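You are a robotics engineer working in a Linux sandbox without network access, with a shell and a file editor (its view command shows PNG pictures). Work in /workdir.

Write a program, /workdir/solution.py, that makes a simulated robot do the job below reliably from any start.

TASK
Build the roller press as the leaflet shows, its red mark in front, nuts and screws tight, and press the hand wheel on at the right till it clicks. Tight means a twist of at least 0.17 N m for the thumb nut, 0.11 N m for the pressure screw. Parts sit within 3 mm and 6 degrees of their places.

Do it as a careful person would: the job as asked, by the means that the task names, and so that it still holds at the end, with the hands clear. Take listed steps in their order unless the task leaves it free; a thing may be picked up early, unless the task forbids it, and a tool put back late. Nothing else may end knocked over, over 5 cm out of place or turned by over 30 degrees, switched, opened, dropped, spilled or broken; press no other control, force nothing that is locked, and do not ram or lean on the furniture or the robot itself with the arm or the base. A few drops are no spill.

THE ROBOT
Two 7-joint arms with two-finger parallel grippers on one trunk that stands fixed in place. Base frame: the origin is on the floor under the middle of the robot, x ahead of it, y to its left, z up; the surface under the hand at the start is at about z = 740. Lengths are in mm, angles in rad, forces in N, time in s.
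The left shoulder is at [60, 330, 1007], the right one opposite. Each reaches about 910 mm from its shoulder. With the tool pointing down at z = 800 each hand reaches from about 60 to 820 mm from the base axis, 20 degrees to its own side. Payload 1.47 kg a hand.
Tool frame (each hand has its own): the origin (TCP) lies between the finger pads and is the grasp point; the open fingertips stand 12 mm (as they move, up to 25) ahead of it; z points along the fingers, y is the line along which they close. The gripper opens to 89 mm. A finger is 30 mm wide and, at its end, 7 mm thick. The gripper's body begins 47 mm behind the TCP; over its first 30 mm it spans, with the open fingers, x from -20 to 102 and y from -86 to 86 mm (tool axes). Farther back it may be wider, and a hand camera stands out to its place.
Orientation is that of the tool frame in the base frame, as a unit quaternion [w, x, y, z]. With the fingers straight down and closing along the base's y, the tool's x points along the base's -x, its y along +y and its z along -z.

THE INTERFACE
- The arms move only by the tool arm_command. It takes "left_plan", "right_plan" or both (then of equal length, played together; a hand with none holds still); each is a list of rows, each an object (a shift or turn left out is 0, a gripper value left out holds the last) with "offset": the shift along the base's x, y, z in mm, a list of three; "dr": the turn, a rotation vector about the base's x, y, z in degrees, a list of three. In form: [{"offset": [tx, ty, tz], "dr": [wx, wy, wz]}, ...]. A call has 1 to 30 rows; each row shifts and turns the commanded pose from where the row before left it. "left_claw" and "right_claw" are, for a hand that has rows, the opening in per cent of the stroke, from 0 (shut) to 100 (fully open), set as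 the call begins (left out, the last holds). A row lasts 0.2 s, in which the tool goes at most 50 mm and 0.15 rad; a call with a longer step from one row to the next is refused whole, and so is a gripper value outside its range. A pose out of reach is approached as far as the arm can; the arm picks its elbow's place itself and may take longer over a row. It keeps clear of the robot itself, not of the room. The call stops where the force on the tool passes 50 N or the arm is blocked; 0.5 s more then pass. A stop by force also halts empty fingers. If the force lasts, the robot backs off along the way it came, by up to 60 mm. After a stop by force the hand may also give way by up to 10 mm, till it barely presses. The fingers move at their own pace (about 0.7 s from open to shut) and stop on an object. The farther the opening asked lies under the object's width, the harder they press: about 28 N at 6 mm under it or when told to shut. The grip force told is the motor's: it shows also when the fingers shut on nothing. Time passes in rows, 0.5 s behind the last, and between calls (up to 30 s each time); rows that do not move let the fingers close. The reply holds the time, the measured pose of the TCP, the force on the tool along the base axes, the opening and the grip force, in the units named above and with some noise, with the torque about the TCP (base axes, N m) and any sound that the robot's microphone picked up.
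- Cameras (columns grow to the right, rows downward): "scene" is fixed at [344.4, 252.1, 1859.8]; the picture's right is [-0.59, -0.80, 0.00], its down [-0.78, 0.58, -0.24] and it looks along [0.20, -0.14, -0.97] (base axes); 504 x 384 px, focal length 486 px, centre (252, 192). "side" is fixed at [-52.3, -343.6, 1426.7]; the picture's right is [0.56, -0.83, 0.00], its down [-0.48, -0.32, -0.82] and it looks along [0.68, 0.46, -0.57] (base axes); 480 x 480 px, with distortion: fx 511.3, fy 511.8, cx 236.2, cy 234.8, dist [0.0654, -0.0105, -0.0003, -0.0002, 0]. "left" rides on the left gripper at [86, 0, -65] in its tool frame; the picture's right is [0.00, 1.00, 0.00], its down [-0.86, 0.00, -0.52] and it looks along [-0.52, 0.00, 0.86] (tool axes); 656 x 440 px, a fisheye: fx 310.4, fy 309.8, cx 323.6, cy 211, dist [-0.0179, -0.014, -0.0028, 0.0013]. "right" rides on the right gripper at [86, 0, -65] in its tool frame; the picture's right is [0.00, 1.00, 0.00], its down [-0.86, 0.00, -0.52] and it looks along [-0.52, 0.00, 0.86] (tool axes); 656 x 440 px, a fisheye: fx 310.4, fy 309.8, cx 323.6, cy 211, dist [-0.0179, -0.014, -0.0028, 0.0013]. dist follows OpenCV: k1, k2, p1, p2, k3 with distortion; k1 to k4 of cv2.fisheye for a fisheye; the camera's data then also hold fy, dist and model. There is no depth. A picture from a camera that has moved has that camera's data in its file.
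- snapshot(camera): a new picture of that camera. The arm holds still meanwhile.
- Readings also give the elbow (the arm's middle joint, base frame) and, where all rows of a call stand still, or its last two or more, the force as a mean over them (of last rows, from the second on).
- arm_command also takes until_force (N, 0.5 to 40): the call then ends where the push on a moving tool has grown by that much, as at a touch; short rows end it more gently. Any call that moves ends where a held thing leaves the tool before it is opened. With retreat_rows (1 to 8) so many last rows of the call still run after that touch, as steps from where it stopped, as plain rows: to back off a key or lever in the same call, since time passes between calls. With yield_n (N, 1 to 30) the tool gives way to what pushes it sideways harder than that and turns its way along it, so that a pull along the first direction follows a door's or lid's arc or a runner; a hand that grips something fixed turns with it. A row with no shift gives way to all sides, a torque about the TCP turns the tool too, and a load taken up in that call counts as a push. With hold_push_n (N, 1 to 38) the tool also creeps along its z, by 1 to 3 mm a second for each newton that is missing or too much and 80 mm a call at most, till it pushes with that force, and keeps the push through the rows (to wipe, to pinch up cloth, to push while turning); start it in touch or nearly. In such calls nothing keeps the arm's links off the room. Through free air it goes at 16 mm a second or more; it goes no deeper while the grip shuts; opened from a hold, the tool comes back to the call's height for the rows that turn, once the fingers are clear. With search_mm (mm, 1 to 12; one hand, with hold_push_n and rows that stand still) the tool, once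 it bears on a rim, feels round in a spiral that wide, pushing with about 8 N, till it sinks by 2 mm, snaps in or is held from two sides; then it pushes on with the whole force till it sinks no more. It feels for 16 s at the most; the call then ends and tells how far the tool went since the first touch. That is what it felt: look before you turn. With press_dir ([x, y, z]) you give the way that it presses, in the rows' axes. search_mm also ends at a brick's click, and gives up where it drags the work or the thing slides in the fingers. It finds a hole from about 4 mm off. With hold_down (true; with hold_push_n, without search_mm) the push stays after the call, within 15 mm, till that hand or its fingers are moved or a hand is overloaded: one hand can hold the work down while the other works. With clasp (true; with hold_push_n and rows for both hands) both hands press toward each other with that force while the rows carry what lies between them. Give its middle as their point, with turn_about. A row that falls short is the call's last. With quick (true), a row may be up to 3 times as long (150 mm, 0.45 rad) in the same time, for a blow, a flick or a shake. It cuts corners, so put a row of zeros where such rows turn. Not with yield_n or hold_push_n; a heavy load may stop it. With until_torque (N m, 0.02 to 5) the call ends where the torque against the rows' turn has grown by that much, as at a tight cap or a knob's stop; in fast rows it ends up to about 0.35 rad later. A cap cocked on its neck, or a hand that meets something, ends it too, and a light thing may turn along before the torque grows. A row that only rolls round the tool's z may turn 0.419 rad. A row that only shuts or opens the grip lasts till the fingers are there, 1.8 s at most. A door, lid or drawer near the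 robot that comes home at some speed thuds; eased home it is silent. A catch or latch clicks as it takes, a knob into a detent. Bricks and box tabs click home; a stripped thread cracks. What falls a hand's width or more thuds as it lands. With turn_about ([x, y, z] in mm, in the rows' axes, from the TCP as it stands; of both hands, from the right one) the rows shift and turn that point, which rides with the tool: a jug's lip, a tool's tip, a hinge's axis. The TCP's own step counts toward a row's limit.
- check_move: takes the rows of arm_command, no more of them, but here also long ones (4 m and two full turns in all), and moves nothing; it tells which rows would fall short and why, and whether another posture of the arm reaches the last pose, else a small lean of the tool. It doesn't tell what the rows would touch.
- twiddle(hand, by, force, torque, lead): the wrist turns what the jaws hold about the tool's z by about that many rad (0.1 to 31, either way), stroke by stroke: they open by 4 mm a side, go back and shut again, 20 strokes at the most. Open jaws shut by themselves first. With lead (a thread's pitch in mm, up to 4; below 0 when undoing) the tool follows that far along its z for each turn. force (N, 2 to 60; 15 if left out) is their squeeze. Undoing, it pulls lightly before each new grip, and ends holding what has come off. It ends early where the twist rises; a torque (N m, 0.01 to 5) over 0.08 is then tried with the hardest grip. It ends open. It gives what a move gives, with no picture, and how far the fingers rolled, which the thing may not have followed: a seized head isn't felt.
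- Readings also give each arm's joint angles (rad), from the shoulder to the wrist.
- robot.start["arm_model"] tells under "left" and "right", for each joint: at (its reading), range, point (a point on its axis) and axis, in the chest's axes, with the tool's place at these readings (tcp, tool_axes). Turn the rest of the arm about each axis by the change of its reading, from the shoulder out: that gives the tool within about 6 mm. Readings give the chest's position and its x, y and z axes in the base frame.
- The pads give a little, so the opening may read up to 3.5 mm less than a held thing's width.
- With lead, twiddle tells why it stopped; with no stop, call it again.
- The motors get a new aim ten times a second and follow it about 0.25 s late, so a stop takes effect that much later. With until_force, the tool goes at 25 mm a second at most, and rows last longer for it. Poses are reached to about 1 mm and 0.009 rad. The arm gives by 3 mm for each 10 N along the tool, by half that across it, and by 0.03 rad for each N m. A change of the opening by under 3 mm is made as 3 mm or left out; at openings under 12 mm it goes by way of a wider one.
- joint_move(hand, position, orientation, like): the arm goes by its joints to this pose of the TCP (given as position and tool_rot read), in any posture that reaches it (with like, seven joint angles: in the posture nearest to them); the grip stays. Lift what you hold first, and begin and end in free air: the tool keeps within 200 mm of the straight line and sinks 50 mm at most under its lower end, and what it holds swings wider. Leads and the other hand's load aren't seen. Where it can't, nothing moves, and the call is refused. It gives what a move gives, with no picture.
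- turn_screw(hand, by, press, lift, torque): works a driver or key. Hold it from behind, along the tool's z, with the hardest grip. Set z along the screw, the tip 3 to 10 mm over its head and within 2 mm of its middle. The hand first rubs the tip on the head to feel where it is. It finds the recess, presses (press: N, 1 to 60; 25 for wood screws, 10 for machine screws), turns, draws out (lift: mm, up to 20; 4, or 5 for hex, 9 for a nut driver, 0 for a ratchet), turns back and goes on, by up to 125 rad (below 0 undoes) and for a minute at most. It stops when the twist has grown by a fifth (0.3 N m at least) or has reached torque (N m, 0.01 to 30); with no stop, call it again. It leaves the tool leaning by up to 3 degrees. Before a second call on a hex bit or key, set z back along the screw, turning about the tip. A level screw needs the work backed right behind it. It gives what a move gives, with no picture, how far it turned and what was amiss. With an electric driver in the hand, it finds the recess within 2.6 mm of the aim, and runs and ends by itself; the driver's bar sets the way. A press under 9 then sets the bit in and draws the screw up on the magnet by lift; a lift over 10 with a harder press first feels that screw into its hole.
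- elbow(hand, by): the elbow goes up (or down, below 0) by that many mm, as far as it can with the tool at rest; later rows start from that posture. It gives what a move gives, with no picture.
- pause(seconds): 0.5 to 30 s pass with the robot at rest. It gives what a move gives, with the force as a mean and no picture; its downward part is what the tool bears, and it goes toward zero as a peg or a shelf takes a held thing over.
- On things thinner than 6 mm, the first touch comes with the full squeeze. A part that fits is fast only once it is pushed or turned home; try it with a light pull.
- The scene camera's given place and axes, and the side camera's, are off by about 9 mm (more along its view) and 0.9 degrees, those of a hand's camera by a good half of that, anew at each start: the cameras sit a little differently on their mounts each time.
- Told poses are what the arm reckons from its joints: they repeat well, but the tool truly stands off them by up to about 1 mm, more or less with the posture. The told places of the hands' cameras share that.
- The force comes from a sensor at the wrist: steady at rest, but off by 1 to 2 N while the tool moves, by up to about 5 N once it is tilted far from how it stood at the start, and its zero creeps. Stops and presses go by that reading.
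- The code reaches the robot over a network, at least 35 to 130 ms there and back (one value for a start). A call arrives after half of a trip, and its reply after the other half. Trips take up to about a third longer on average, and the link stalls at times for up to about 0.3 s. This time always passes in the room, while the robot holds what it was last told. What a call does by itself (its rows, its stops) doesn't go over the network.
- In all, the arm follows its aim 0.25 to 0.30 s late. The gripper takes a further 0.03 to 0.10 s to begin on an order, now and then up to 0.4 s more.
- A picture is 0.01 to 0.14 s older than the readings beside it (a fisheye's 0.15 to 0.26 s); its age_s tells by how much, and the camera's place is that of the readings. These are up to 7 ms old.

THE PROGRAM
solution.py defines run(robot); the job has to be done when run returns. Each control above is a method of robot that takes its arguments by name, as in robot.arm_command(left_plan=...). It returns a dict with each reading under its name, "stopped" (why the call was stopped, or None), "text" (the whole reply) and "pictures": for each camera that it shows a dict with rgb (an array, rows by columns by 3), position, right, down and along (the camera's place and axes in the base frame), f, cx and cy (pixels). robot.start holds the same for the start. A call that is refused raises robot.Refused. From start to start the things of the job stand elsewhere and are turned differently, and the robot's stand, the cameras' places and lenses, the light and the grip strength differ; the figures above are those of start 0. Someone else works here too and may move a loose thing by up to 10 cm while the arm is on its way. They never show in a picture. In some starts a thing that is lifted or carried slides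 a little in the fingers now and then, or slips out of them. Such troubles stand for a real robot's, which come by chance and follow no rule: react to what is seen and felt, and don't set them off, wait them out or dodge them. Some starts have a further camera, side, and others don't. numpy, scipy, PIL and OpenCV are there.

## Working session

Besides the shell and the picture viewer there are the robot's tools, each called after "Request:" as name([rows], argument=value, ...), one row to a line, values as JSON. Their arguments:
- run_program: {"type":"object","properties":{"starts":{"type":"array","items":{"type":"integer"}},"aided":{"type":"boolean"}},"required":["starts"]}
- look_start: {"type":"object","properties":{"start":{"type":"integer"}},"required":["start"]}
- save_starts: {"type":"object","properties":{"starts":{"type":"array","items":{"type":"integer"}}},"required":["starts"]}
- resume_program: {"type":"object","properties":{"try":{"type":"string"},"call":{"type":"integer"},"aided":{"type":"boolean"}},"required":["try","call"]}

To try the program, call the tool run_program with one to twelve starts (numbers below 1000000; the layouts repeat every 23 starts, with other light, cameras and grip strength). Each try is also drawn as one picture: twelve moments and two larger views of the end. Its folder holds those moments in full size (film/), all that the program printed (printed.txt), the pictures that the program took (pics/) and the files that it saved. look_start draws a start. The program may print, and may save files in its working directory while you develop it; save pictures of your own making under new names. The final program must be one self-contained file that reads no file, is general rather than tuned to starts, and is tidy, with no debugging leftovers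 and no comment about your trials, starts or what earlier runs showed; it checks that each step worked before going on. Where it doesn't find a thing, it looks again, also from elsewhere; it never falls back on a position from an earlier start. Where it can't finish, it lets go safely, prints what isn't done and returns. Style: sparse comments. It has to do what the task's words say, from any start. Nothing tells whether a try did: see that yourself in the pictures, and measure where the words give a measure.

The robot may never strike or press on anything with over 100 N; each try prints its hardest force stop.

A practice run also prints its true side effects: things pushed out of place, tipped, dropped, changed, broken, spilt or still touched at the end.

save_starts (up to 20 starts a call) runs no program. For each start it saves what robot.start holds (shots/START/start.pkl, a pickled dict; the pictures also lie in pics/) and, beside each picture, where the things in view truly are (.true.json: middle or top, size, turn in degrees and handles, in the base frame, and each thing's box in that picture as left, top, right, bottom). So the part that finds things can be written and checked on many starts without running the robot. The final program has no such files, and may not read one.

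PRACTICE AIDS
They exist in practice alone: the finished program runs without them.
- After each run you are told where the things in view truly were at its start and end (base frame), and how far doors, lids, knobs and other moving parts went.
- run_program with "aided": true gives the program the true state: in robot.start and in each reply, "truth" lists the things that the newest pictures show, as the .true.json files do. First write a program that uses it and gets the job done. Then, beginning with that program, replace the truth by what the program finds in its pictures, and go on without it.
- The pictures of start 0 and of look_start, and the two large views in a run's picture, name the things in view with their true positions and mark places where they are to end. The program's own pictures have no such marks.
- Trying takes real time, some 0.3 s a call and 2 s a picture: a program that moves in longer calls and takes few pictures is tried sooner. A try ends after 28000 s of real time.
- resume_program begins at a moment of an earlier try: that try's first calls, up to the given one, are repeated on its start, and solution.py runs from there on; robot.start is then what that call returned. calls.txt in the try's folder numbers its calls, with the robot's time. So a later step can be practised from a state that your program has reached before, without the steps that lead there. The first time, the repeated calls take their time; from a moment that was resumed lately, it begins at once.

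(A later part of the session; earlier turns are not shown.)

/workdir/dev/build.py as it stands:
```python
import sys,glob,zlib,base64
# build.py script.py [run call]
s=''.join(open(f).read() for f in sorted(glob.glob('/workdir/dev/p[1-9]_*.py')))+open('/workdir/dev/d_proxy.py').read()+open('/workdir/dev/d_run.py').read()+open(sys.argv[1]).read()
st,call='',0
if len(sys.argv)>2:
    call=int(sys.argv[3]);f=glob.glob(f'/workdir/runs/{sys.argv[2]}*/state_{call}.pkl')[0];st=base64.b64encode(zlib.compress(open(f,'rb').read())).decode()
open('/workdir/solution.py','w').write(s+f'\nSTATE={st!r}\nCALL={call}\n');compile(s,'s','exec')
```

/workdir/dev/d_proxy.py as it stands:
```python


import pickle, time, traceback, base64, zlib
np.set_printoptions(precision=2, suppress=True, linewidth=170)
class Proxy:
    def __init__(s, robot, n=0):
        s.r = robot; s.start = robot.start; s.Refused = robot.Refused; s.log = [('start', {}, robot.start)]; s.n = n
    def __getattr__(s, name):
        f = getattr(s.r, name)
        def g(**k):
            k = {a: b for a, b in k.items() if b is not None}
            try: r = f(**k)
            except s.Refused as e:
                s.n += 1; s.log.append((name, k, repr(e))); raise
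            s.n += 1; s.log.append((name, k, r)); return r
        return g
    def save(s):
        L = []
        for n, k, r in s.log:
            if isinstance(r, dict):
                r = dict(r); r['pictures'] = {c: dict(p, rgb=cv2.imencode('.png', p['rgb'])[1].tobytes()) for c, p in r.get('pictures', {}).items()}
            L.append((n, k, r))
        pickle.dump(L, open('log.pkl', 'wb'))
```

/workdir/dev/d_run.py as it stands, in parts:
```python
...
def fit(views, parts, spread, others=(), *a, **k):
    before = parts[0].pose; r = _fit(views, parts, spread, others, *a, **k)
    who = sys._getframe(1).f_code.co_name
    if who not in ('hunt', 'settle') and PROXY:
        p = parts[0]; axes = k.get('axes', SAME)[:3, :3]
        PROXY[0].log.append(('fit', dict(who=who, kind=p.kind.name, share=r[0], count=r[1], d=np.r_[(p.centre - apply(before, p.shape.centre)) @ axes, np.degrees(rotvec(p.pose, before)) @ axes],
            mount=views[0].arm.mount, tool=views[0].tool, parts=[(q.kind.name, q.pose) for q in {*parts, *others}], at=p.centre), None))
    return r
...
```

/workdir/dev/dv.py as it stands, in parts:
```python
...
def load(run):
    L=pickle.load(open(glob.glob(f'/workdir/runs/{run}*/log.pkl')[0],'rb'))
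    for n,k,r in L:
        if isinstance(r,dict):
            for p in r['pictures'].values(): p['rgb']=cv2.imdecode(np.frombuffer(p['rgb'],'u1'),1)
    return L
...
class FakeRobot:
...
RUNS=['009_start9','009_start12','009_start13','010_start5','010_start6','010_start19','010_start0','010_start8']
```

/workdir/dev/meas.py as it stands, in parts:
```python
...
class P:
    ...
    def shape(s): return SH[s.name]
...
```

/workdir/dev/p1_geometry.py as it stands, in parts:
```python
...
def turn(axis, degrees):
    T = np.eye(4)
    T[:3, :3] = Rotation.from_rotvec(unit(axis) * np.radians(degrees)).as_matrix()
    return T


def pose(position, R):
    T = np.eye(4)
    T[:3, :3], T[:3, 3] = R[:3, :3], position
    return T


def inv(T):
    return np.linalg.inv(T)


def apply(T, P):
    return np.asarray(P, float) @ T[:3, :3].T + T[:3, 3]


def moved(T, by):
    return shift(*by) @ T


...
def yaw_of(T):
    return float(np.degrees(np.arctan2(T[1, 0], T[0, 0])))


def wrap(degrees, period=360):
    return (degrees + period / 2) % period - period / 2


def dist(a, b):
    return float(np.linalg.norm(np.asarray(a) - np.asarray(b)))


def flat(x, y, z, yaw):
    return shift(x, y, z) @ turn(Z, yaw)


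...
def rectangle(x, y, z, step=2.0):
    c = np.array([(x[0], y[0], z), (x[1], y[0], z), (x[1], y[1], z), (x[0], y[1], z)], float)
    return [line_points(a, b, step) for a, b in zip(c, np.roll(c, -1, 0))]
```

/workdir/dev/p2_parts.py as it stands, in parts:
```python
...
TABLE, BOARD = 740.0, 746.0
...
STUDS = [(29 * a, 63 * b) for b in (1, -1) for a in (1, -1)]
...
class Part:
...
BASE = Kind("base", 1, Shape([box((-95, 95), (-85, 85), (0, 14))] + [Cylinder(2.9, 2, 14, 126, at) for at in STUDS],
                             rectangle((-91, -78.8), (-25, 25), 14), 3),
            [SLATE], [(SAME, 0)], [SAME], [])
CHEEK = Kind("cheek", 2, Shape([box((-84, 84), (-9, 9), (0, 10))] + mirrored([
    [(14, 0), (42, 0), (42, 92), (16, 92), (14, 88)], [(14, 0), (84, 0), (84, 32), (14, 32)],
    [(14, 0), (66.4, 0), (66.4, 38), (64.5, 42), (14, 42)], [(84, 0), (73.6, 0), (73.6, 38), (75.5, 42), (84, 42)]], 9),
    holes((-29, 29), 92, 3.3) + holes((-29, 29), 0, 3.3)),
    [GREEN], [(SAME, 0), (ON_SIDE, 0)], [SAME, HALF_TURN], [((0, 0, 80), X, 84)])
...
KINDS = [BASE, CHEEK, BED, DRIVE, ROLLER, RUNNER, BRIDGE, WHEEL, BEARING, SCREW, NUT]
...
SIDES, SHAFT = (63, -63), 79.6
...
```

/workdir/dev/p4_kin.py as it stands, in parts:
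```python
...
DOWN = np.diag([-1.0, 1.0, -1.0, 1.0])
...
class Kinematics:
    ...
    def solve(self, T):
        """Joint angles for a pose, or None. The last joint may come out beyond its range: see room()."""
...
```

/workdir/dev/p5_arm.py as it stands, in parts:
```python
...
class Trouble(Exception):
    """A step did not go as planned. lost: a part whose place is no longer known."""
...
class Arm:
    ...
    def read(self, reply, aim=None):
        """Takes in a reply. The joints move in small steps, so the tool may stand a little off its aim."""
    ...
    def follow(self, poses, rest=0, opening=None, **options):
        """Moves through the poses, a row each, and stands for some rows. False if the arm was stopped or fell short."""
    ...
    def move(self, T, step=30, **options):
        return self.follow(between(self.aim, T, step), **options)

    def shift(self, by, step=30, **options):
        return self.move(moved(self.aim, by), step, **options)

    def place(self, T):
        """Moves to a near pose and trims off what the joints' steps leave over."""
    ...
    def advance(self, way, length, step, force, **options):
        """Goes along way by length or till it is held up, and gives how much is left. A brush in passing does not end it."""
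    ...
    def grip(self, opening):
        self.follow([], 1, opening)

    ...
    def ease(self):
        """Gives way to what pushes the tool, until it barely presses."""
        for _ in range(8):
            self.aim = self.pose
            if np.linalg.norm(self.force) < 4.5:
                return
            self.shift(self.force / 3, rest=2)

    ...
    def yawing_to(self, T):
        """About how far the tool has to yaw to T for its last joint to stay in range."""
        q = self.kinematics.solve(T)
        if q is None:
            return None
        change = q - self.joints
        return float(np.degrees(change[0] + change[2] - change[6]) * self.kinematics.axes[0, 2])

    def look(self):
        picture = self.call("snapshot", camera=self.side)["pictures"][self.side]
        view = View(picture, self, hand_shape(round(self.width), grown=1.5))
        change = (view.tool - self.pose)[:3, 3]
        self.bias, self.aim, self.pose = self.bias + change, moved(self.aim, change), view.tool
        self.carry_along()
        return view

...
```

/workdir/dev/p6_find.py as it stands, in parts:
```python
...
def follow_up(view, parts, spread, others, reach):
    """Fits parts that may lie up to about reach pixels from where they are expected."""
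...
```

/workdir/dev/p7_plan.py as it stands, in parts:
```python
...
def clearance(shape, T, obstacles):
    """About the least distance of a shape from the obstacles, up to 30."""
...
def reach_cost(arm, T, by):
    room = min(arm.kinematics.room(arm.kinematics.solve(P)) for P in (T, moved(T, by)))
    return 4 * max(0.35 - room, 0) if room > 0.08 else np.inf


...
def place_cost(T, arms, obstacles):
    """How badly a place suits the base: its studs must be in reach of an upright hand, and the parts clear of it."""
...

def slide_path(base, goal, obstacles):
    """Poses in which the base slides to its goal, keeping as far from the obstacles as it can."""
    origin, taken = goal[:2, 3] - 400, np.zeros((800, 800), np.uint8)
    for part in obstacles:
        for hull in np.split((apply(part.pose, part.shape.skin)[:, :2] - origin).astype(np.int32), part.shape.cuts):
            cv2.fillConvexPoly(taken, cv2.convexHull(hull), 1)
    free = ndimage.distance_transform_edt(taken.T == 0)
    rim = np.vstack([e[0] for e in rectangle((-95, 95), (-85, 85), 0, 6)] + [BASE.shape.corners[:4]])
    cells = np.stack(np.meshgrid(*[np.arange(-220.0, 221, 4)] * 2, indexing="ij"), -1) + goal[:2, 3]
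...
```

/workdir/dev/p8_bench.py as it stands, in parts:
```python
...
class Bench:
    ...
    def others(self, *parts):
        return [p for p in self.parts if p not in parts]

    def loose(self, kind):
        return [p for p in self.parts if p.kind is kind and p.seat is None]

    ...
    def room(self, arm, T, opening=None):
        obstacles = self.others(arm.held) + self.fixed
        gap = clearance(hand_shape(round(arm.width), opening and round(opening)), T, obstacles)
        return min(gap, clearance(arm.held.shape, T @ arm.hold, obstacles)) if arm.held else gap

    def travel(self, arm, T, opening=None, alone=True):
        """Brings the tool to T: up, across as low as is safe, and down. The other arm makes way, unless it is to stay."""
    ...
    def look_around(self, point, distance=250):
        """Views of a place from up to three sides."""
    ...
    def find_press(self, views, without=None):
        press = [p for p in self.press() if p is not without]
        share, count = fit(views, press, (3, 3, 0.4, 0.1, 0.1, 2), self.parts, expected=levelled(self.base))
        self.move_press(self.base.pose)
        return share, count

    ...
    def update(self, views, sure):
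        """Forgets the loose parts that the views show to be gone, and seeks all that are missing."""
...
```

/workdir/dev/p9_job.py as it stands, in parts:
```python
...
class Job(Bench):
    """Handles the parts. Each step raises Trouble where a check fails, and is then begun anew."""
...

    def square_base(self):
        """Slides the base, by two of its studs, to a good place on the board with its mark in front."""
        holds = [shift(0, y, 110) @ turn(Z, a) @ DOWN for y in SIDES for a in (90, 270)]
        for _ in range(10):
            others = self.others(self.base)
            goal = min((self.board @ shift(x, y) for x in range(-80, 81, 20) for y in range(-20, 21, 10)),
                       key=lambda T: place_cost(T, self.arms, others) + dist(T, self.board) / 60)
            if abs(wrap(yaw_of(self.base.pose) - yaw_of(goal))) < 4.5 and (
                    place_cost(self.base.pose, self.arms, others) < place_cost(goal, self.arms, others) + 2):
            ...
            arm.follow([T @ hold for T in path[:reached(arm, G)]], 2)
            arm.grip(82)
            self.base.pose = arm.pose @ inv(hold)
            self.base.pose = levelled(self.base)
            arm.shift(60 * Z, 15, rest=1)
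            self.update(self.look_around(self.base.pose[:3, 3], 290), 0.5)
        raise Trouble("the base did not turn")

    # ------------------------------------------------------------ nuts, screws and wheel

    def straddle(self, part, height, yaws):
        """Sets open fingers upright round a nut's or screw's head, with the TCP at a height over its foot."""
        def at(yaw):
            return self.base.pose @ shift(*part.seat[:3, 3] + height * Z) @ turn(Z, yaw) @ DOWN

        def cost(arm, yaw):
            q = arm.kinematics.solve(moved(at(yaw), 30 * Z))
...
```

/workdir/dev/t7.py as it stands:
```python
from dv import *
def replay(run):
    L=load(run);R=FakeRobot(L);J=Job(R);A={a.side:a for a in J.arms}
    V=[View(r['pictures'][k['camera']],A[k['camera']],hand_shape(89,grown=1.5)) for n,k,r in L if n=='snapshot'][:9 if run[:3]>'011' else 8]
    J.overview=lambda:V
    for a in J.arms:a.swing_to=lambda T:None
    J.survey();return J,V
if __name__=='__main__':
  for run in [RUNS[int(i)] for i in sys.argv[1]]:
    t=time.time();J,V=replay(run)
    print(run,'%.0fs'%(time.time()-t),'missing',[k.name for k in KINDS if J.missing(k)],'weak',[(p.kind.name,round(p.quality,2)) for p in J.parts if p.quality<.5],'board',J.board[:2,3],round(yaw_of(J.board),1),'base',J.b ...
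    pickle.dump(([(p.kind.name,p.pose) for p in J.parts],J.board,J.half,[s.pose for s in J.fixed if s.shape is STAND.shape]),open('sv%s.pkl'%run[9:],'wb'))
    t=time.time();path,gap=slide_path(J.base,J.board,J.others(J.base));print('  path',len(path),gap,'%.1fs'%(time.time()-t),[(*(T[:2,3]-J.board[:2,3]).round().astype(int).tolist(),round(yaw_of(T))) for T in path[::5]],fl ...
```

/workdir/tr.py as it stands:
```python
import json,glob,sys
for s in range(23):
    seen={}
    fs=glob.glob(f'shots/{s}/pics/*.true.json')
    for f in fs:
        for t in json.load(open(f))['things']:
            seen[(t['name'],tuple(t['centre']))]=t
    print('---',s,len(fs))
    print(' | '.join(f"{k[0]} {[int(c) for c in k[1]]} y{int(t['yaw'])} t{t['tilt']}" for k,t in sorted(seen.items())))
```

View /workdir/runs/029_start0/film.png

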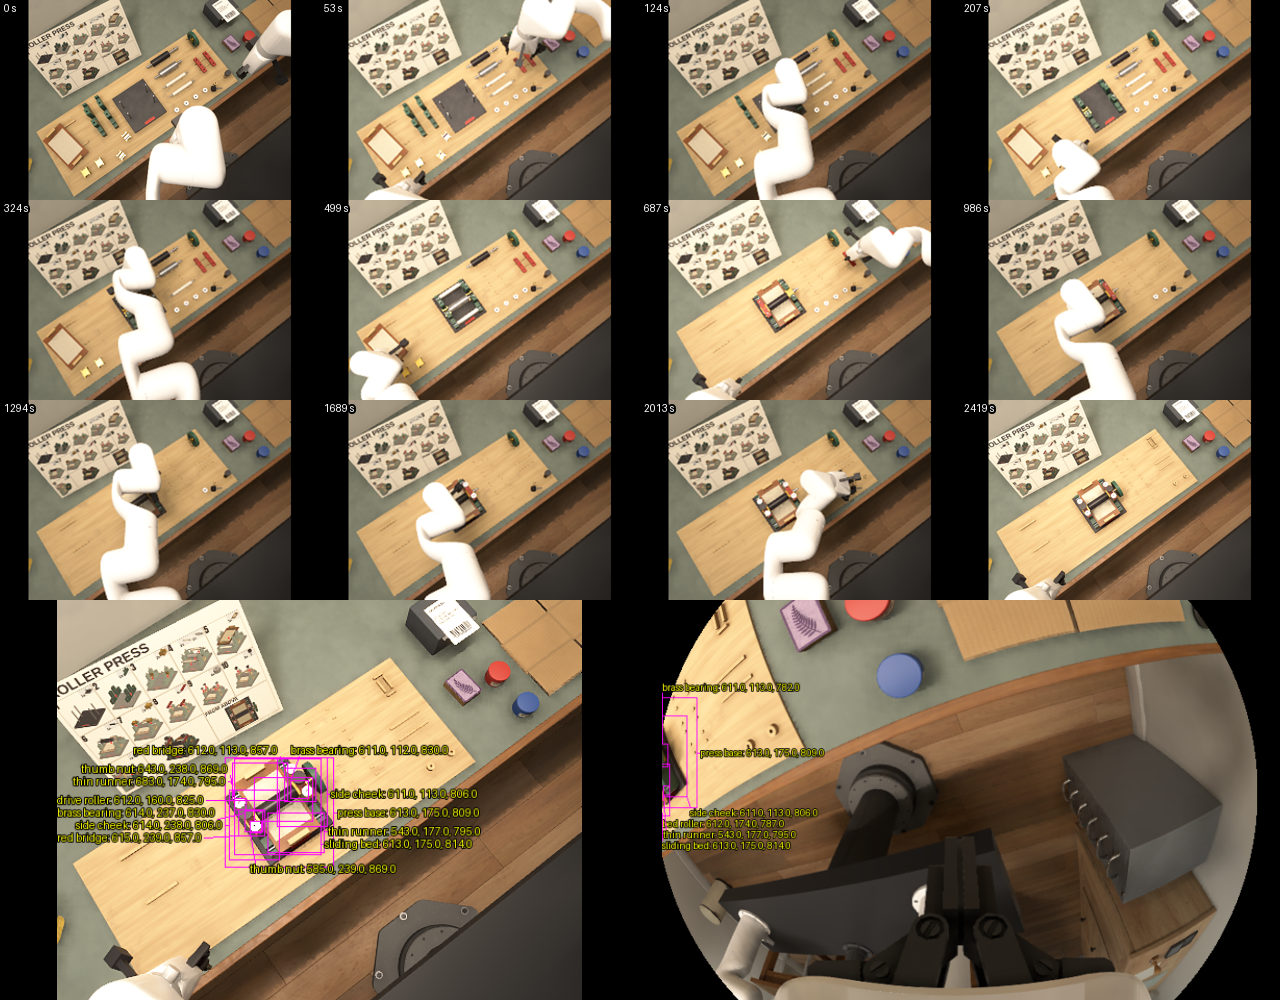

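```bash
cd /workdir/dev; export OMP_NUM_THREADS=1; python tr.py 029_start12 24 62 | grep -v "update\|find_press" | cut -c1-200; echo; python tr.py 029_start9 24 62 | grep -v "update\|find_press" | cut -c1-200
```

```text
== 1 square the base @ 24
25 r 20 claw=92.4 | 560.3 125.3 911.5 w82.1 F -0 -0 0
     follow_up base 0.80/400 0.56 -1.06 -0.03 0.02 -0.01 -0.02
27 r 1  | 562.0 123.6 898.5 w82.1 F -0 -0 0
28 r 9 until_f=8 | 561.3 124.1 855.6 w82.1 F -0 -0 0
29 r 1 claw=58.6 | 561.5 123.4 855.7 w63.6 F -2 -3 2
30 r 21  | 488.9 175.5 855.6 w58.3 F -18 -12 7
31 r 1 claw=92.4 | 490.7 179.4 856.8 w82.5 F -0 -0 0
32 r 6  | 498.3 175.5 915.2 w82.5 F -0 0 0
33 r 20  | 401.1 -480.2 1019.9 w82.5 F -0 0 0
34 l 30 claw=100.0 | 546.7 145.5 951.6 w88.9 F -0 0 -0
35 l 4 claw=100.0 | 551.6 133.0 948.9 w88.9 F -0 0 0
37 l 24 claw=100.0 | 521.6 148.5 949.2 w88.9 F 0 0 -1
39 l 24 claw=100.0 | 523.6 116.6 949.6 w88.9 F 0 -0 -0
41 l 18 claw=92.4 | 607.1 122.7 910.8 w82.1 F 0 0 -0
     follow_up base 0.71/741 -1.48 0.49 -0.01 -0.00 -0.03 -0.18
43 l 1  | 606.0 123.5 897.2 w82.1 F 0 0 -0
44 l 9 until_f=8 | 605.1 123.2 853.8 w82.1 F 0 -0 -0
45 l 1 claw=58.6 | 605.4 123.6 853.9 w63.6 F 1 1 -0
46 l 26  | 596.3 58.3 852.0 w52.4 F -1 0 -1 row 24 the held thing left the tool
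47 l 1 claw=92.4 | 596.7 58.8 852.1 w82.5 F 0 0 -0
48 l 6  | 595.9 58.5 912.1 w82.5 F 0 -0 -0
49 l 21 claw=100.0 | 594.0 118.3 948.4 w88.9 F -0 0 0
51 l 24 claw=100.0 | 563.1 133.3 948.4 w88.9 F 0 -0 -1
53 l 24 claw=100.0 | 565.0 100.6 948.3 w88.9 F 1 -0 -0
55 l 20 claw=92.4 | 592.2 74.1 909.9 w82.1 F 0 0 -0
     follow_up base 0.74/740 -0.95 0.67 0.04 0.03 -0.03 -0.12
57 l 1  | 590.8 73.5 895.9 w82.1 F 0 -0 -0
58 l 9 until_f=8 | 590.5 73.9 853.7 w82.1 F 0 0 -0
59 l 1 claw=58.6 | 591.9 73.9 853.9 w63.6 F 2 0 -0
60 l 30  | 592.4 61.1 853.1 w51.9 F -1 -0 -0 row 18 the held thing left the tool
61 l 1 claw=92.4 | 593.1 61.8 853.1 w82.5 F 1 0 -0
62 l 6  | 592.6 62.1 913.6 w82.5 F 0 0 -0

     find_stands screw stand 0.11/209 -0.02 1.33 -0.00 0.00 0.00 0.00
     find_stands screw stand 0.10/212 0.08 0.19 -0.00 0.00 0.00 0.00
     find_stands screw stand 0.09/258 0.50 3.27 -0.00 -0.00 -0.00 -0.00
     find_stands screw stand 0.15/274 0.32 -1.47 0.00 0.00 -0.00 0.00
     find_stands screw stand 0.15/274 1.05 -1.64 0.00 0.00 -0.00 0.01
     find_stands screw stand 0.08/250 0.39 3.12 -0.00 -0.00 -0.00 0.00
     find_stands screw stand 0.09/220 1.54 6.72 -0.00 -0.00 0.00 -0.00
     find_stands screw stand 0.14/194 1.40 1.66 0.00 -0.00 0.00 -0.00
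     find_stands screw stand 0.08/141 -3.85 -2.03 0.00 0.00 0.00 0.00
     find_stands screw stand 0.22/110 3.40 2.98 -0.00 0.00 -0.00 0.02
     find_stands screw stand 0.14/209 0.77 -0.45 0.00 -0.00 -0.00 0.00
     find_stands screw stand 0.15/212 0.48 -0.30 0.00 -0.00 -0.00 0.00
     find_stands screw stand 0.10/270 1.63 2.19 -0.00 -0.00 -0.00 0.00
     find_stands screw stand 0.11/186 -0.20 0.88 0.00 -0.00 0.00 -0.00
     find_stands screw stand 0.80/226 -0.93 -0.63 -0.00 -0.00 -0.00 -0.04
     find_stands screw stand 0.80/226 -0.82 -0.25 -0.00 -0.00 -0.00 -0.02
     find_stands screw stand 0.38/69 -2.13 -2.42 0.00 -0.00 0.00 0.06
     find_stands screw stand 0.77/190 0.17 0.46 0.00 -0.00 0.00 0.00
     find_stands screw stand 0.77/190 -0.12 -1.28 0.00 -0.00 0.00 -0.00
     find_stands screw stand 0.18/158 -2.27 1.27 -0.00 0.00 -0.00 -0.00
     find_stands screw stand 0.80/226 -0.45 -0.06 -0.00 -0.00 -0.00 -0.01
     find_stands screw stand 0.80/226 0.58 0.15 -0.00 -0.00 -0.00 0.01
     find_stands screw stand 0.09/197 -2.66 -1.46 0.00 0.00 -0.00 0.00
     find_stands screw stand 0.77/190 1.49 -2.34 0.00 -0.00 0.00 -0.00
     find_stands screw stand 0.14/80 -2.93 -0.74 -0.00 -0.00 -0.00 0.00
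     find_stands screw stand 0.08/160 0.39 1.28 -0.00 -0.00 0.00 0.00
     find_stands screw stand 0.08/161 0.58 1.27 -0.00 -0.00 0.00 0.00
     find_stands screw stand 0.04/218 -0.53 -1.52 -0.00 0.00 0.00 0.00
     find_stands screw stand 0.07/241 -2.85 1.45 0.00 -0.00 0.00 0.00
     find_stands screw stand 0.08/285 -1.15 -1.92 0.00 -0.00 -0.00 -0.00
     find_stands screw stand 0.06/285 0.40 -0.66 -0.00 0.00 -0.00 0.00
     find_stands screw stand 0.05/236 -0.10 1.02 -0.00 -0.00 0.00 0.00
     find_stands screw stand 0.05/231 -1.70 0.59 -0.00 -0.00 -0.00 0.00
     find_stands screw stand 0.01/237 0.69 0.89 -0.00 -0.00 0.00 0.00
     find_stands screw stand 0.04/270 0.25 1.42 -0.00 0.00 -0.00 0.00
     find_stands screw stand 0.09/257 0.31 1.43 -0.00 0.00 -0.00 -0.00
     find_stands screw stand 0.01/224 1.01 0.73 0.00 -0.00 0.00 0.00
== 1 square the base @ 24
25 r 20 claw=92.4 | 454.7 89.7 912.6 w82.2 F 0 0 -0
     follow_up base 0.62/400 0.66 -0.42 -0.54 -0.01 -0.11 -0.21
27 r 1  | 455.4 90.1 898.1 w82.2 F 0 -0 -0
28 r 9 until_f=8 | 455.6 90.2 856.2 w82.2 F 0 0 -0
29 r 1 claw=58.6 | 455.5 91.4 856.6 w63.5 F 1 3 -0
30 r 30  | 501.8 88.7 856.4 w52.1 F 0 -0 0 row 6 the held thing left the tool
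31 r 1 claw=92.4 | 502.1 88.5 856.9 w82.2 F 0 -0 -0
32 r 6  | 501.0 88.6 916.4 w82.2 F 0 0 -1
33 r 19  | 399.1 -481.6 1021.6 w82.2 F 0 -0 -0
34 l 30 claw=100.0 | 576.4 101.6 945.4 w88.7 F -0 -0 0
35 l 4 claw=100.0 | 582.5 88.5 942.3 w88.7 F -0 -0 -0
37 l 24 claw=100.0 | 557.5 105.6 942.9 w88.7 F -0 0 0
39 l 24 claw=100.0 | 555.6 76.8 942.3 w88.7 F -0 0 -0
41 l 15 claw=92.4 | 458.7 92.1 908.6 w82.2 F -0 -0 -0
     follow_up base 0.73/419 0.26 -0.06 -0.10 0.02 -0.09 -0.06
43 l 1  | 458.6 91.7 896.2 w82.2 F -0 -0 0
44 l 9 until_f=8 | 458.8 91.5 853.4 w82.2 F -1 -0 0
45 l 1 claw=58.6 | 458.8 92.1 853.3 w63.5 F -1 2 1
46 l 30  | 502.8 90.5 854.0 w52.1 F -0 0 -0 row 6 the held thing left the tool
47 l 1 claw=92.4 | 502.9 90.4 853.9 w82.2 F -1 0 0
48 l 6  | 502.6 90.5 914.3 w82.2 F -1 0 -0
49 l 30 claw=100.0 | 581.2 90.3 943.0 w88.7 F -0 -0 0
50 l 1 claw=100.0 | 581.1 90.4 943.1 w88.7 F -0 -0 0
52 l 24 claw=100.0 | 555.7 108.1 942.9 w88.7 F -0 -0 -0
54 l 24 claw=100.0 | 555.9 79.3 943.1 w88.7 F -0 -0 0
56 l 15 claw=92.4 | 460.2 90.8 908.5 w82.2 F -1 -0 -0
     follow_up base 0.75/417 -0.02 -0.34 -0.09 0.02 -0.10 -0.07
58 l 1  | 460.7 90.3 896.2 w82.2 F -0 -0 0
59 l 9 until_f=8 | 460.2 90.5 853.6 w82.2 F -1 -1 0
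60 l 1 claw=58.6 | 460.0 91.0 853.4 w63.5 F -1 2 0
61 l 30  | 503.9 90.4 853.3 w52.1 F -0 -0 0 row 6 the held thing left the tool
62 l 1 claw=92.4 | 503.9 90.5 853.4 w82.2 F -0 -0 -0
```

```bash
cd /workdir/dev; cat > s2.py <<'E'
def tb(b, L):
    r = L.robot.snapshot(camera='left')
    t = [t for t in r['truth'] if 'base' in t['name']][0]
    print('  true', t['centre'], t['yaw'] + 90, t.get('tilt'))
    return flat(*t['centre'][:2], BOARD, t['yaw'] + 90)
def script(b, R):
    L = b.arms[0]
    def best(Gs): return max(Gs, key=lambda G: L.kinematics.room(L.kinematics.solve(b.base.pose @ G)) - .1 * abs((L.kinematics.solve(b.base.pose @ G))[6]))
    # side edges
    G = best([shift(0, y, 104) @ turn(Z, a + 47) @ DOWN for y in SIDES for a in (90, 270)])
    b.travel(L, moved(b.base.pose @ G, 55 * Z), 38); b.find_press([L.look()])
    L.place(moved(b.base.pose @ G, 48 * Z)); print('left', L.advance(-Z, 48, 5, 8)); tb(b, L)
    B = b.base.pose; H = L.aim; P = B @ G; out = []
    for a in (3, 6, 9):
        L.follow([shift(*P[:3, 3]) @ turn(Z, -a) @ shift(*-P[:3, 3]) @ H], 1); out.append('%.2f %s' % (L.moment[2], L.force))
    H = L.aim
    for a in range(2, 25, 2):
        L.follow([moved(B @ turn(Z, -a) @ inv(B) @ H, [-1.5 * a, 0, 0])]); out.append('%.2f %s w%.1f' % (L.moment[2], L.force, L.width))
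    print(*out, sep=' | '); tb(b, L)
    L.aim = L.pose; L.follow([L.aim @ turn(Z, -8)], 1); L.shift(60 * Z, 15); b.base.pose = tb(b, L)
    # one stud
    s = max(STUDS, key=lambda s: apply(b.base.pose, [*s, 0])[1]); p = apply(b.base.pose, [*s, 104])
    T = pose(p, turn(Z, 90) @ DOWN)
    b.travel(L, moved(T, 55 * Z), 24); L.advance(-Z, 55, 5, 8); L.grip(0); out = []
    for i in range(10):
        L.shift([4, 0, 0]); out.append('%s %s' % (L.force, L.moment))
    print(s, L.pose[:3, 3] - p, L.width, *out, sep=' | '); tb(b, L)
    L.ease(); L.grip(24); L.shift(60 * Z, 15)
E
python build.py s2.py 029_start12 24
```

```text
(no output)
```

Request:
resume_program(try="029_start12", call=24, aided=true)

```text
start 12: the program ran to its end; ended at 112 s after 48 calls; force stops 0; side effects: none; picture: runs/030_start12/film.png
truly, at the start (base frame, mm): press base middle [624.0, 127.0, 809.0], turned 4.0 degrees; bed roller middle [667.0, -75.0, 762.0], turned -180.0 degrees; drive roller middle [732.0, -88.0, 762.0], turned -180.0 degrees; side cheek middle [660.0, 265.0, 792.0], turned -90.0 degrees; thin runner middle [608.0, -75.0, 754.0], turned -180.0 degrees; brass bearing middle [492.0, 310.0, 758.0], turned -67.0 degrees; brass bearing middle [493.0, 406.0, 758.0], turned -90.0 degrees; red bridge middle [600.0, -210.0, 757.0], turned -90.0 degrees; side cheek middle [660.0, 327.0, 792.0], turned -90.0 degrees; thin runner middle [558.0, -75.0, 754.0], turned -180.0 degrees; brass bearing middle [739.0, 366.0, 758.0], turned 79.0 degrees; brass bearing middle [493.0, 474.0, 758.0], turned -90.0 degrees; red bridge middle [600.0, -265.0, 757.0], turned -90.0 degrees; sliding bed middle [641.0, 504.0, 763.0], turned 94.0 degrees; thumb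 nut middle [490.0, 5.0, 753.0], turned -90.0 degrees; thumb nut middle [490.0, -48.0, 753.0], turned -90.0 degrees
truly, at the end (base frame, mm): press base middle [620.0, 118.0, 809.0], turned -25.0 degrees; bed roller middle [667.0, -75.0, 762.0], turned 0.0 degrees; drive roller middle [732.0, -88.0, 762.0], turned 0.0 degrees; side cheek middle [660.0, 265.0, 792.0], turned -90.0 degrees; thin runner middle [608.0, -75.0, 754.0], turned 0.0 degrees; brass bearing middle [492.0, 310.0, 758.0], turned -67.0 degrees; brass bearing middle [493.0, 406.0, 758.0], turned -90.0 degrees; red bridge middle [600.0, -210.0, 757.0], turned -90.0 degrees; side cheek middle [660.0, 327.0, 792.0], turned -90.0 degrees; thin runner middle [558.0, -75.0, 754.0], turned 0.0 degrees; brass bearing middle [739.0, 366.0, 758.0], turned 79.0 degrees; brass bearing middle [493.0, 474.0, 758.0], turned -90.0 degrees; red bridge middle [600.0, -265.0, 757.0], turned -90.0 degrees; sliding bed middle [641.0, 504.0, 763.0], turned 94.0 degrees; thumb nut middle [490.0, 5.0, 753.0], turned -90.0 degrees; thumb nut middle [490.0, -48.0, 753.0], turned -90.0 degrees
left 0.0
  true [624.0, 127.0, 809.0] 94.0 0
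-0.01 [ 0.   0.1 -0.1] | 0.00 [0.2 0.1 0.1] | 0.52 [-0.4 -0.6 -0.2] | 0.88 [ 5.4 -3.6 -1.6] w37.6 | 0.77 [ 4.8 -2.3 -2.1] w37.6 | 0.85 [ 5.1 -2.2 -2. ] w38.1 | 0.82 [ 7.2 -3.6 -3. ] w38.5 | 0.58 [ 5.9 -4.1 -1.3] w38.7 | 0.62 [ 5.4 -5.4 -1.3] w38.7 | 0.53 [ 6.8 -6.5 -1.3] w38.7 | 0.70 [ 4.2 -5.6  0.7] w38.7 | 0.69 [ 5.3 -5.8  0. ] w38.5 | 0.74 [ 5.4 -7.4  1.9] w38.5 | 0.10 [ 3.2  1.2 -1.8] w37.6 | 0.24 [ 6.6  2.8 -3.7] w37.6
  true [594.0, 122.0, 809.0] 73.0 0
  true [594.0, 122.0, 809.0] 73.0 0
(29, 63) | [33.19  1.74 -0.8 ] | 5.5 | [-8.7  3.5  3.6] [ 0.03  0.17 -0.04] | [-18.8   6.2   7.8] [-0.04  0.06 -0.02] | [-9.3  5.   4. ] [ 0.04  0.11 -0.04] | [-19.2   7.5   8.3] [-0.01  0.01 -0.06] | [-8.   6.   3.8] [ 0.08  0.14 -0.05] | [-19.6   7.8   8.3] [ 0.    0.01 -0.02] | [-9.5  6.   4.5] [ 0.03  0.11 -0.07] | [-19.7   8.4   8.3] [ 0.11 -0.03 -0.02] | [-8.3  6.8  3.8] [ 0.05  0.08 -0.02] | [-18.   10.    7.6] [ 0.03 -0.02 -0.03]
  true [620.0, 118.0, 809.0] 65.0 0
real 83 calls 72
```

```bash
cd /workdir/dev; python - <<'E'
s=open('p7_plan.py').read(); i=s.index('def slide_path(')
s=s[:i]+'''def strokes(spread=88.0):
    """For each stud and direction, where the base comes as that stud is dragged: x, y and yaw after each 8 mm, in its own frame.
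    spread: about how far from its middle the base bears on the board."""
    ways = np.array([(stud, (np.cos(a), np.sin(a))) for stud in STUDS for a in np.arange(24) * np.pi / 12])
    studs, along = (ways[:, i] @ [1, 1j] for i in (0, 1))
    yaw, states = np.zeros(len(ways)), []
    for length in range(2, 57, 2):
        yaw = yaw + 2 * (along / (studs * np.exp(1j * yaw))).imag * abs(studs) ** 2 / (spread ** 2 + abs(studs) ** 2)
        states.append((studs + length * along - studs * np.exp(1j * yaw), yaw))
    places, yaws = (np.array(s[3::4]).T for s in zip(*states))
    return ways, places, yaws


def next_stroke(base, goal, obstacles):
    """The stud, direction and length of the first of the strokes that bring the base to its goal, clear of the obstacles."""
    taken = np.zeros((720, 720), np.uint8)
    for part in obstacles:
        for hull in np.split((apply(inv(goal) @ part.pose, part.shape.skin)[:, :2] + 360).astype(np.int32), part.shape.cuts):
            cv2.fillConvexPoly(taken, cv2.convexHull(hull), 1)
            cv2.polylines(taken, [cv2.convexHull(hull)], True, 1, 9 if part.kind is CHEEK else 1)
    free = ndimage.distance_transform_edt(taken.T == 0)
    rim = np.vstack([e[0] for e in rectangle((-95, 95), (-85, 85), 0, 8)] + [BASE.shape.corners[:4]])
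    gaps = np.array([np.min([free[x:x + 441:3, y:y + 441:3] for x, y in np.round(apply(turn(Z, a), rim)[:, :2] + 140).astype(int)], 0)
                     for a in range(0, 180, 2)])
    ways, places, yaws = strokes()
    start = inv(goal) @ base.pose
    at, yaw, cost, first = np.array([start[:2, 3] @ [1, 1j]]), np.radians([yaw_of(start)]), np.zeros(1), None
    best = np.inf, 0
    for _ in range(26):
        at, yaw = at[:, None, None] + places * np.exp(1j * yaw)[:, None, None], yaw[:, None, None] + yaws
        i, j = (np.clip(np.round((c + 220) / 3), 0, 146).astype(int) for c in (at.real, at.imag))
        gap = gaps[np.round(np.degrees(yaw) / 2).astype(int) % 90, i, j]
        cost = (cost[:, None, None] + 1 + np.cumsum(0.03 + 4 * np.exp(-gap / 4) + 0.002 * np.maximum(abs(at) - 70, 0) ** 2, 2)).ravel()
        at, yaw = at.ravel(), yaw.ravel()
        first = np.arange(yaws.size) if first is None else np.repeat(first, yaws.size)
        askew = abs(wrap(np.degrees(yaw)))
        total = cost + np.maximum(askew - 2, 0) + np.maximum(abs(at) - 20, 0) / 10
        best = min(best, (total.min(), first[total.argmin()]))
        order = np.argsort(cost + askew / 7 + abs(at) / 100)[:30000]
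        _, keep = np.unique(np.round(np.c_[at.real / 10, at.imag / 5, np.degrees(yaw) / 4][order]) @ [1, 1e2, 1e4], return_index=True)
        keep = order[np.sort(keep)[:400]]
        at, yaw, cost, first = at[keep], yaw[keep], cost[keep], first[keep]
        if cost.min() > best[0]:
            break
    way, steps = divmod(best[1], yaws.shape[1])
    return ways[way][0], ways[way][1], 8 * (steps + 1), flat(places[way, steps].real, places[way, steps].imag, 0, np.degrees(yaws[way, steps]))
'''
open('p7_plan.py','w').write(s)
E
cat > t10.py <<'E'
from t7 import *
KN={k.name:k for k in KINDS}
for run,c in [(RUNS[int(i)],c) for i in sys.argv[1] for c in map(float,sys.argv[2:])]:
    L=load(run);J=Job(FakeRobot(L));P,J.board,J.half,S=pickle.load(open('sv%s.pkl'%run[9:],'rb'));J.parts=[Part(KN[n],T) for n,T in P];J.base=b=J.loose(BASE)[0];O=J.others(b)
    goal=min((J.board@shift(x,y) for x in range(-80,81,20) for y in range(-20,21,10)),key=lambda T:place_cost(T,J.arms,O)+dist(T,J.board)/60)
    ways,pl,yw=strokes(c);o=[];t=time.time()
    for n in range(40):
        if abs(wrap(yaw_of(b.pose)-yaw_of(goal)))<4.5 and place_cost(b.pose,J.arms,O)<place_cost(goal,J.arms,O)+2: break
        s,d,l,_=next_stroke(b,goal,O);i=[k for k,w in enumerate(ways) if np.allclose(w,[s,d])][0]
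        Ts=[b.pose@flat(pl[i,k].real,pl[i,k].imag,0,np.degrees(yw[i,k])) for k in range(l//8)];b.pose=Ts[-1]
        o.append('%d,%d,%d:%d'%(*(b.pose-goal)[:2,3],yaw_of(b.pose),min(clearance(BASE.shape,T,O) for T in Ts)))
    print(run,c,n,'%.0fs'%(time.time()-t),*o,flush=True)
E
export OMP_NUM_THREADS=1; (python t10.py 01 70 88 115 > o1.txt 2>&1 &) ; python t10.py 3 70 88 115 > o2.txt 2>&1; sleep 20; cat o1.txt o2.txt
```

```text
009_start9 70.0 8 4s -59,-8,80:11 -37,-7,69:11 -68,-3,52:9 -72,0,49:16 -57,-17,39:5 -44,-22,30:5 -11,-24,13:7 11,-9,0:17
009_start9 88.0 9 5s -57,-5,83:13 -30,-7,77:12 -65,-10,63:10 -76,8,54:10 -56,-16,44:9 -55,-21,42:6 -45,-23,37:7 -11,-17,20:7 17,1,2:18
009_start9 115.0 17 8s -55,-2,86:13 -19,-9,81:16 -57,-18,72:9 -65,10,63:8 -71,-12,56:5 -62,-3,53:9 -69,-2,51:14 -61,-4,51:11 -67,-15,47:6 -48,-22,43:4 -51,-27,41:4 -41,-21,38:6 -47,-23,36:7 -6,-18,24:8 -17,-21,20:13 16,1,8:16 6,-14,3:21
009_start12 70.0 6 3s -25,3,76:18 -56,3,59:13 -80,12,45:10 -55,-12,35:8 -27,-6,13:8 -9,2,-3:10
009_start12 88.0 7 5s -26,7,80:20 -66,1,64:14 -68,16,57:14 -75,-1,47:12 -49,-14,36:10 -15,-9,18:10 14,9,0:20
009_start12 115.0 10 5s -27,11,83:17 -62,-12,72:8 -74,27,59:10 -71,-13,47:7 -66,-10,46:10 -30,-12,35:0 -50,-16,31:5 -8,-15,19:9 25,7,7:14 16,-8,2:28
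010_start5 70.0 13 8s -22,2,163:20 -42,3,147:9 -46,3,150:14 -72,-2,131:6 -51,-16,112:4 -8,-8,95:6 -27,0,84:14 -53,-3,69:12 -74,9,59:11 -71,-7,46:9 -53,-18,35:7 -24,-13,12:7 -1,1,-1:9
010_start5 88.0 13 8s -19,2,166:23 -54,2,148:15 -79,0,135:8 -49,-16,118:8 -5,-7,105:9 -43,4,89:12 -68,-14,74:11 -67,10,62:9 -73,-13,49:7 -37,-14,32:8 -8,-12,17:9 17,2,2:21 16,-5,0:30
010_start5 115.0 22 14s -16,3,168:24 -58,2,155:16 -82,18,147:15 -66,-12,136:2 -78,-10,133:9 -37,-19,121:-1 -53,-11,116:5 -16,-19,106:6 3,11,96:8 -25,-19,84:8 -39,6,75:14 -59,-14,66:8 -49,0,61:9 -79,-5,53:4 -61,-4,48:11 -67,-14,44:7 -42,-17,38:4 -48,-17,36:9 -7,-13,23:7 -19,-11,20:12 14,11,8:13 8,-14,2:21
```

```bash
cd /workdir/dev; python - <<'E'
s=open('p9_job.py').read(); i=s.index('    def square_base(');j=s.index('    # ------------------------------------------------------------ nuts')
s=s[:i]+'''    def drag(self, stud, way, length, turning):
        """Pinches a stud and draws it along; the base follows, and turns by about so many degrees."""
        def at(side):
            return self.base.pose @ shift(*stud, 102) @ turn(Z, np.degrees(np.arctan2(way[1], way[0])) + side) @ DOWN

        by = self.base.pose[:3, :2] @ way * length
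        arm, side = min(itertools.product(self.arms, (90, 270)), key=lambda o: (
            reach_cost(o[0], moved(at(o[1]), 60 * Z), by) + (o[0] is not self.busy) + abs(o[0].yawing_to(at(o[1])) or 0) / 400))
        self.travel(arm, moved(at(side), 66 * Z), 26)
        if follow_up(arm.look(), [self.base], (4, 4, 0.3, 0.1, 0.1, 3), self.parts, 24) < 0.4:
            raise Trouble("the base is not where it was")
        arm.move(moved(at(side), 54 * Z))
        if arm.advance(-Z, 54, 5, 8) > 3:
            raise Trouble("the fingers met a stud")
        arm.grip(0)
        start = arm.pose[:3, 3]
        arm.shift(by, 5, until_force=28)
        arm.ease()
        arm.grip(26)
        pivot = shift(*arm.pose[:2, 3])
        dragged = moved(self.base.pose, (arm.pose[:3, 3] - start) * [1, 1, 0])
        arm.shift(66 * Z, 20, rest=1)
        view = arm.look()
        trials = [Part(BASE, pivot @ turn(Z, turning + a) @ inv(pivot) @ dragged) for a in (0, -2, 2, -4, 4, -7, 7, -10, 10)]
        self.base.pose = max(trials, key=lambda p: fit([view], [p], (2, 2, 0.3, 0.1, 0.1, 2), self.others(self.base))[0]).pose

    def square_base(self):
        """Slides the base to a good place on the board, with its mark in front."""
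        for strokes_done in range(30):
            others = self.others(self.base)
            goal = min((self.board @ shift(x, y) for x in range(-80, 81, 20) for y in range(-20, 21, 10)),
                       key=lambda T: place_cost(T, self.arms, others) + dist(T, self.board) / 60)
            if abs(wrap(yaw_of(self.base.pose) - yaw_of(goal))) < 4.5 and (
                    place_cost(self.base.pose, self.arms, others) < place_cost(goal, self.arms, others) + 2):
                if strokes_done:
                    self.update(self.look_around(self.base.pose[:3, 3], 290), 0.5)
                return
            self.drag(*next_stroke(self.base, goal, others))
        raise Trouble("the base did not turn")

'''+s[j:]
open('p9_job.py','w').write(s)
s=open('p7_plan.py').read()
a="flat(places[way, steps].real, places[way, steps].imag, 0, np.degrees(yaws[way, steps]))"; assert a in s
s=s.replace(a,"np.degrees(yaws[way, steps])").replace('"""The stud, direction and length of the first','"""The stud, direction, length and turn of the first')
open('p7_plan.py','w').write(s)
s=open('d_run.py').read().replace("who not in ('hunt', 'settle')","who not in ('hunt', 'settle', 'find_stands', '<lambda>')");open('d_run.py','w').write(s)
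E
cat > s2.py <<'E'
def script(b, R):
    drag = b.drag
    def d(*a):
        y = yaw_of(b.base.pose); drag(*a)
        t = [t for t in R.log[-1][2]['truth'] if 'base' in t['name']][0]
        print('L%d want %.1f got %.1f at' % (a[2], a[3], wrap(yaw_of(b.base.pose) - y)), b.base.pose[:2, 3].round(), round(yaw_of(b.base.pose)), 'true', *map(int, t['centre']), t['yaw'] + 90, 'gap %.0f' % clearance(BASE.shape, b.base.pose, b.others(b.base)))
    b.drag = d
    b.square_base()
E
python build.py s2.py 029_start9 24
```

```text
(no output)
```

Request:
resume_program(try="029_start9", call=24, aided=true)

```text
start 9: the program ran to its end; ended at 509 s after 310 calls; force stops 0; side effects: none; picture: runs/031_start9/film.png
truly, at the start (base frame, mm): press base middle [517.0, 94.0, 808.0], turned 2.0 degrees; bed roller middle [693.0, -120.0, 762.0], turned -179.0 degrees; drive roller middle [758.0, -132.0, 762.0], turned -179.0 degrees; side cheek middle [678.0, 220.0, 792.0], turned -89.0 degrees; thin runner middle [634.0, -121.0, 754.0], turned -179.0 degrees; brass bearing middle [488.0, 223.0, 758.0], turned -169.0 degrees; brass bearing middle [508.0, 357.0, 758.0], turned -89.0 degrees; red bridge middle [629.0, -257.0, 757.0], turned -89.0 degrees; side cheek middle [677.0, 282.0, 792.0], turned -89.0 degrees; thin runner middle [584.0, -123.0, 754.0], turned -179.0 degrees; brass bearing middle [525.0, 506.0, 758.0], turned -105.0 degrees; brass bearing middle [507.0, 425.0, 758.0], turned -89.0 degrees; red bridge middle [630.0, -312.0, 757.0], turned -89.0 degrees; sliding bed middle [728.0, 470.0, 762.0], turned -6.0 degrees; thumb nut middle [513.0, -31.0, 753.0], turned -12.0 degrees; thumb nut middle [515.0, -97.0, 753.0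], turned -89.0 degrees
truly, at the end (base frame, mm): press base middle [562.0, 79.0, 808.0], turned -44.0 degrees; bed roller middle [748.0, -195.0, 762.0], turned 171.0 degrees; drive roller middle [811.0, -218.0, 762.0], turned 171.0 degrees; side cheek middle [793.0, 144.0, 792.0], turned -100.0 degrees; thin runner middle [690.0, -185.0, 754.0], turned 171.0 degrees; brass bearing middle [617.0, 192.0, 758.0], turned -175.0 degrees; brass bearing middle [650.0, 308.0, 758.0], turned -99.0 degrees; red bridge middle [659.0, -317.0, 757.0], turned -99.0 degrees; side cheek middle [802.0, 204.0, 792.0], turned -99.0 degrees; thin runner middle [641.0, -177.0, 754.0], turned 171.0 degrees; brass bearing middle [692.0, 452.0, 758.0], turned -116.0 degrees; brass bearing middle [660.0, 375.0, 758.0], turned -99.0 degrees; red bridge middle [651.0, -371.0, 757.0], turned -99.0 degrees; sliding bed middle [885.0, 381.0, 762.0], turned -17.0 degrees; thumb nut middle [586.0, -75.0, 753.0], turned -22.0 degrees; thumb nut middle [576.0, -140.0, 753.0], turned -99.0 degrees
L56 want -8.5 got -1.7 at [524.  98.] 91 true 523 98 808 90.0 gap 11
L32 want -1.9 got -0.2 at [530.  98.] 91 true 529 98 808 91.0 gap 10
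L24 want -1.4 got -2.3 at [545.  95.] 88 true 544 95 808 88.0 gap 11
L48 want -13.5 got 1.2 at [548.  95.] 90 true 548 95 808 90.0 gap 13
L56 want -13.2 got -2.5 at [560.  96.] 87 true 558 96 808 87.0 gap 8
L40 want -12.4 got -0.9 at [564.  92.] 86 true 564 92 808 86.0 gap 11
L40 want -7.4 got -1.7 at [579.  91.] 84 true 577 92 808 85.0 gap 14
L24 want -5.1 got -0.8 at [586.  92.] 84 true 584 92 808 84.0 gap 11
L24 want -7.0 got -3.8 at [594.  93.] 80 true 594 93 808 80.0 gap 17
L40 want -12.2 got -9.7 at [576.  85.] 70 true 574 86 808 70.0 gap 13
L16 want -5.1 got -5.4 at [572.  80.] 65 true 568 84 808 67.0 gap 13
L16 want -5.1 got -0.1 at [576.  84.] 65 true 573 85 808 65.0 gap 17
L16 want -4.2 got 1.3 at [580.  85.] 66 true 577 85 808 66.0 gap 13
L16 want -5.0 got -1.8 at [575.  83.] 64 true 574 82 808 64.0 gap 15
L32 want -7.9 got -5.8 at [560.  96.] 58 true 557 97 808 59.0 gap 15
L24 want -7.4 got -3.1 at [553.  92.] 55 true 551 91 808 55.0 gap 16
L8 want -2.0 got -0.1 at [554.  91.] 55 true 551 91 808 55.0 gap 15
L16 want -4.8 got -3.9 at [562.  90.] 51 true 557 92 808 51.0 gap 13
L24 want -7.0 got -0.7 at [562.  81.] 50 true 560 82 808 51.0 gap 11
L8 want -2.5 got 0.4 at [564.  81.] 51 true 560 82 808 51.0 gap 9
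L16 want -3.1 got -1.2 at [556.  88.] 50 true 553 89 808 50.0 gap 12
L16 want -4.2 got -1.7 at [559.  88.] 48 true 556 88 808 48.0 gap 13
L8 want -1.6 got -0.0 at [560.  87.] 48 true 556 88 808 48.0 gap 13
L8 want -1.6 got -0.1 at [559.  88.] 48 true 556 88 808 48.0 gap 13
L16 want -3.3 got 0.0 at [560.  88.] 48 true 556 88 808 48.0 gap 13
L16 want -3.3 got 0.4 at [563.  86.] 48 true 560 87 808 48.0 gap 14
L8 want -1.4 got -0.0 at [562.  87.] 48 true 560 87 808 48.0 gap 13
L24 want -6.0 got -1.0 at [568.  77.] 47 true 565 78 808 47.0 gap 9
L8 want -2.4 got -1.0 at [565.  77.] 46 true 562 79 808 46.0 gap 8
L16 want -4.2 got -0.2 at [566.  77.] 46 true 562 79 808 46.0 gap 8
Traceback (most recent call last):
  File "solution.py", line 1849, in run
    script(b, R)
    ~~~~~~^^^^^^
  File "solution.py", line 1863, in script
    b.square_base()
    ~~~~~~~~~~~~~^^
  File "solution.py", line 1666, in square_base
    raise Trouble("the base did not turn")
<run_path>.Trouble: the base did not turn

real 675 calls 334
```

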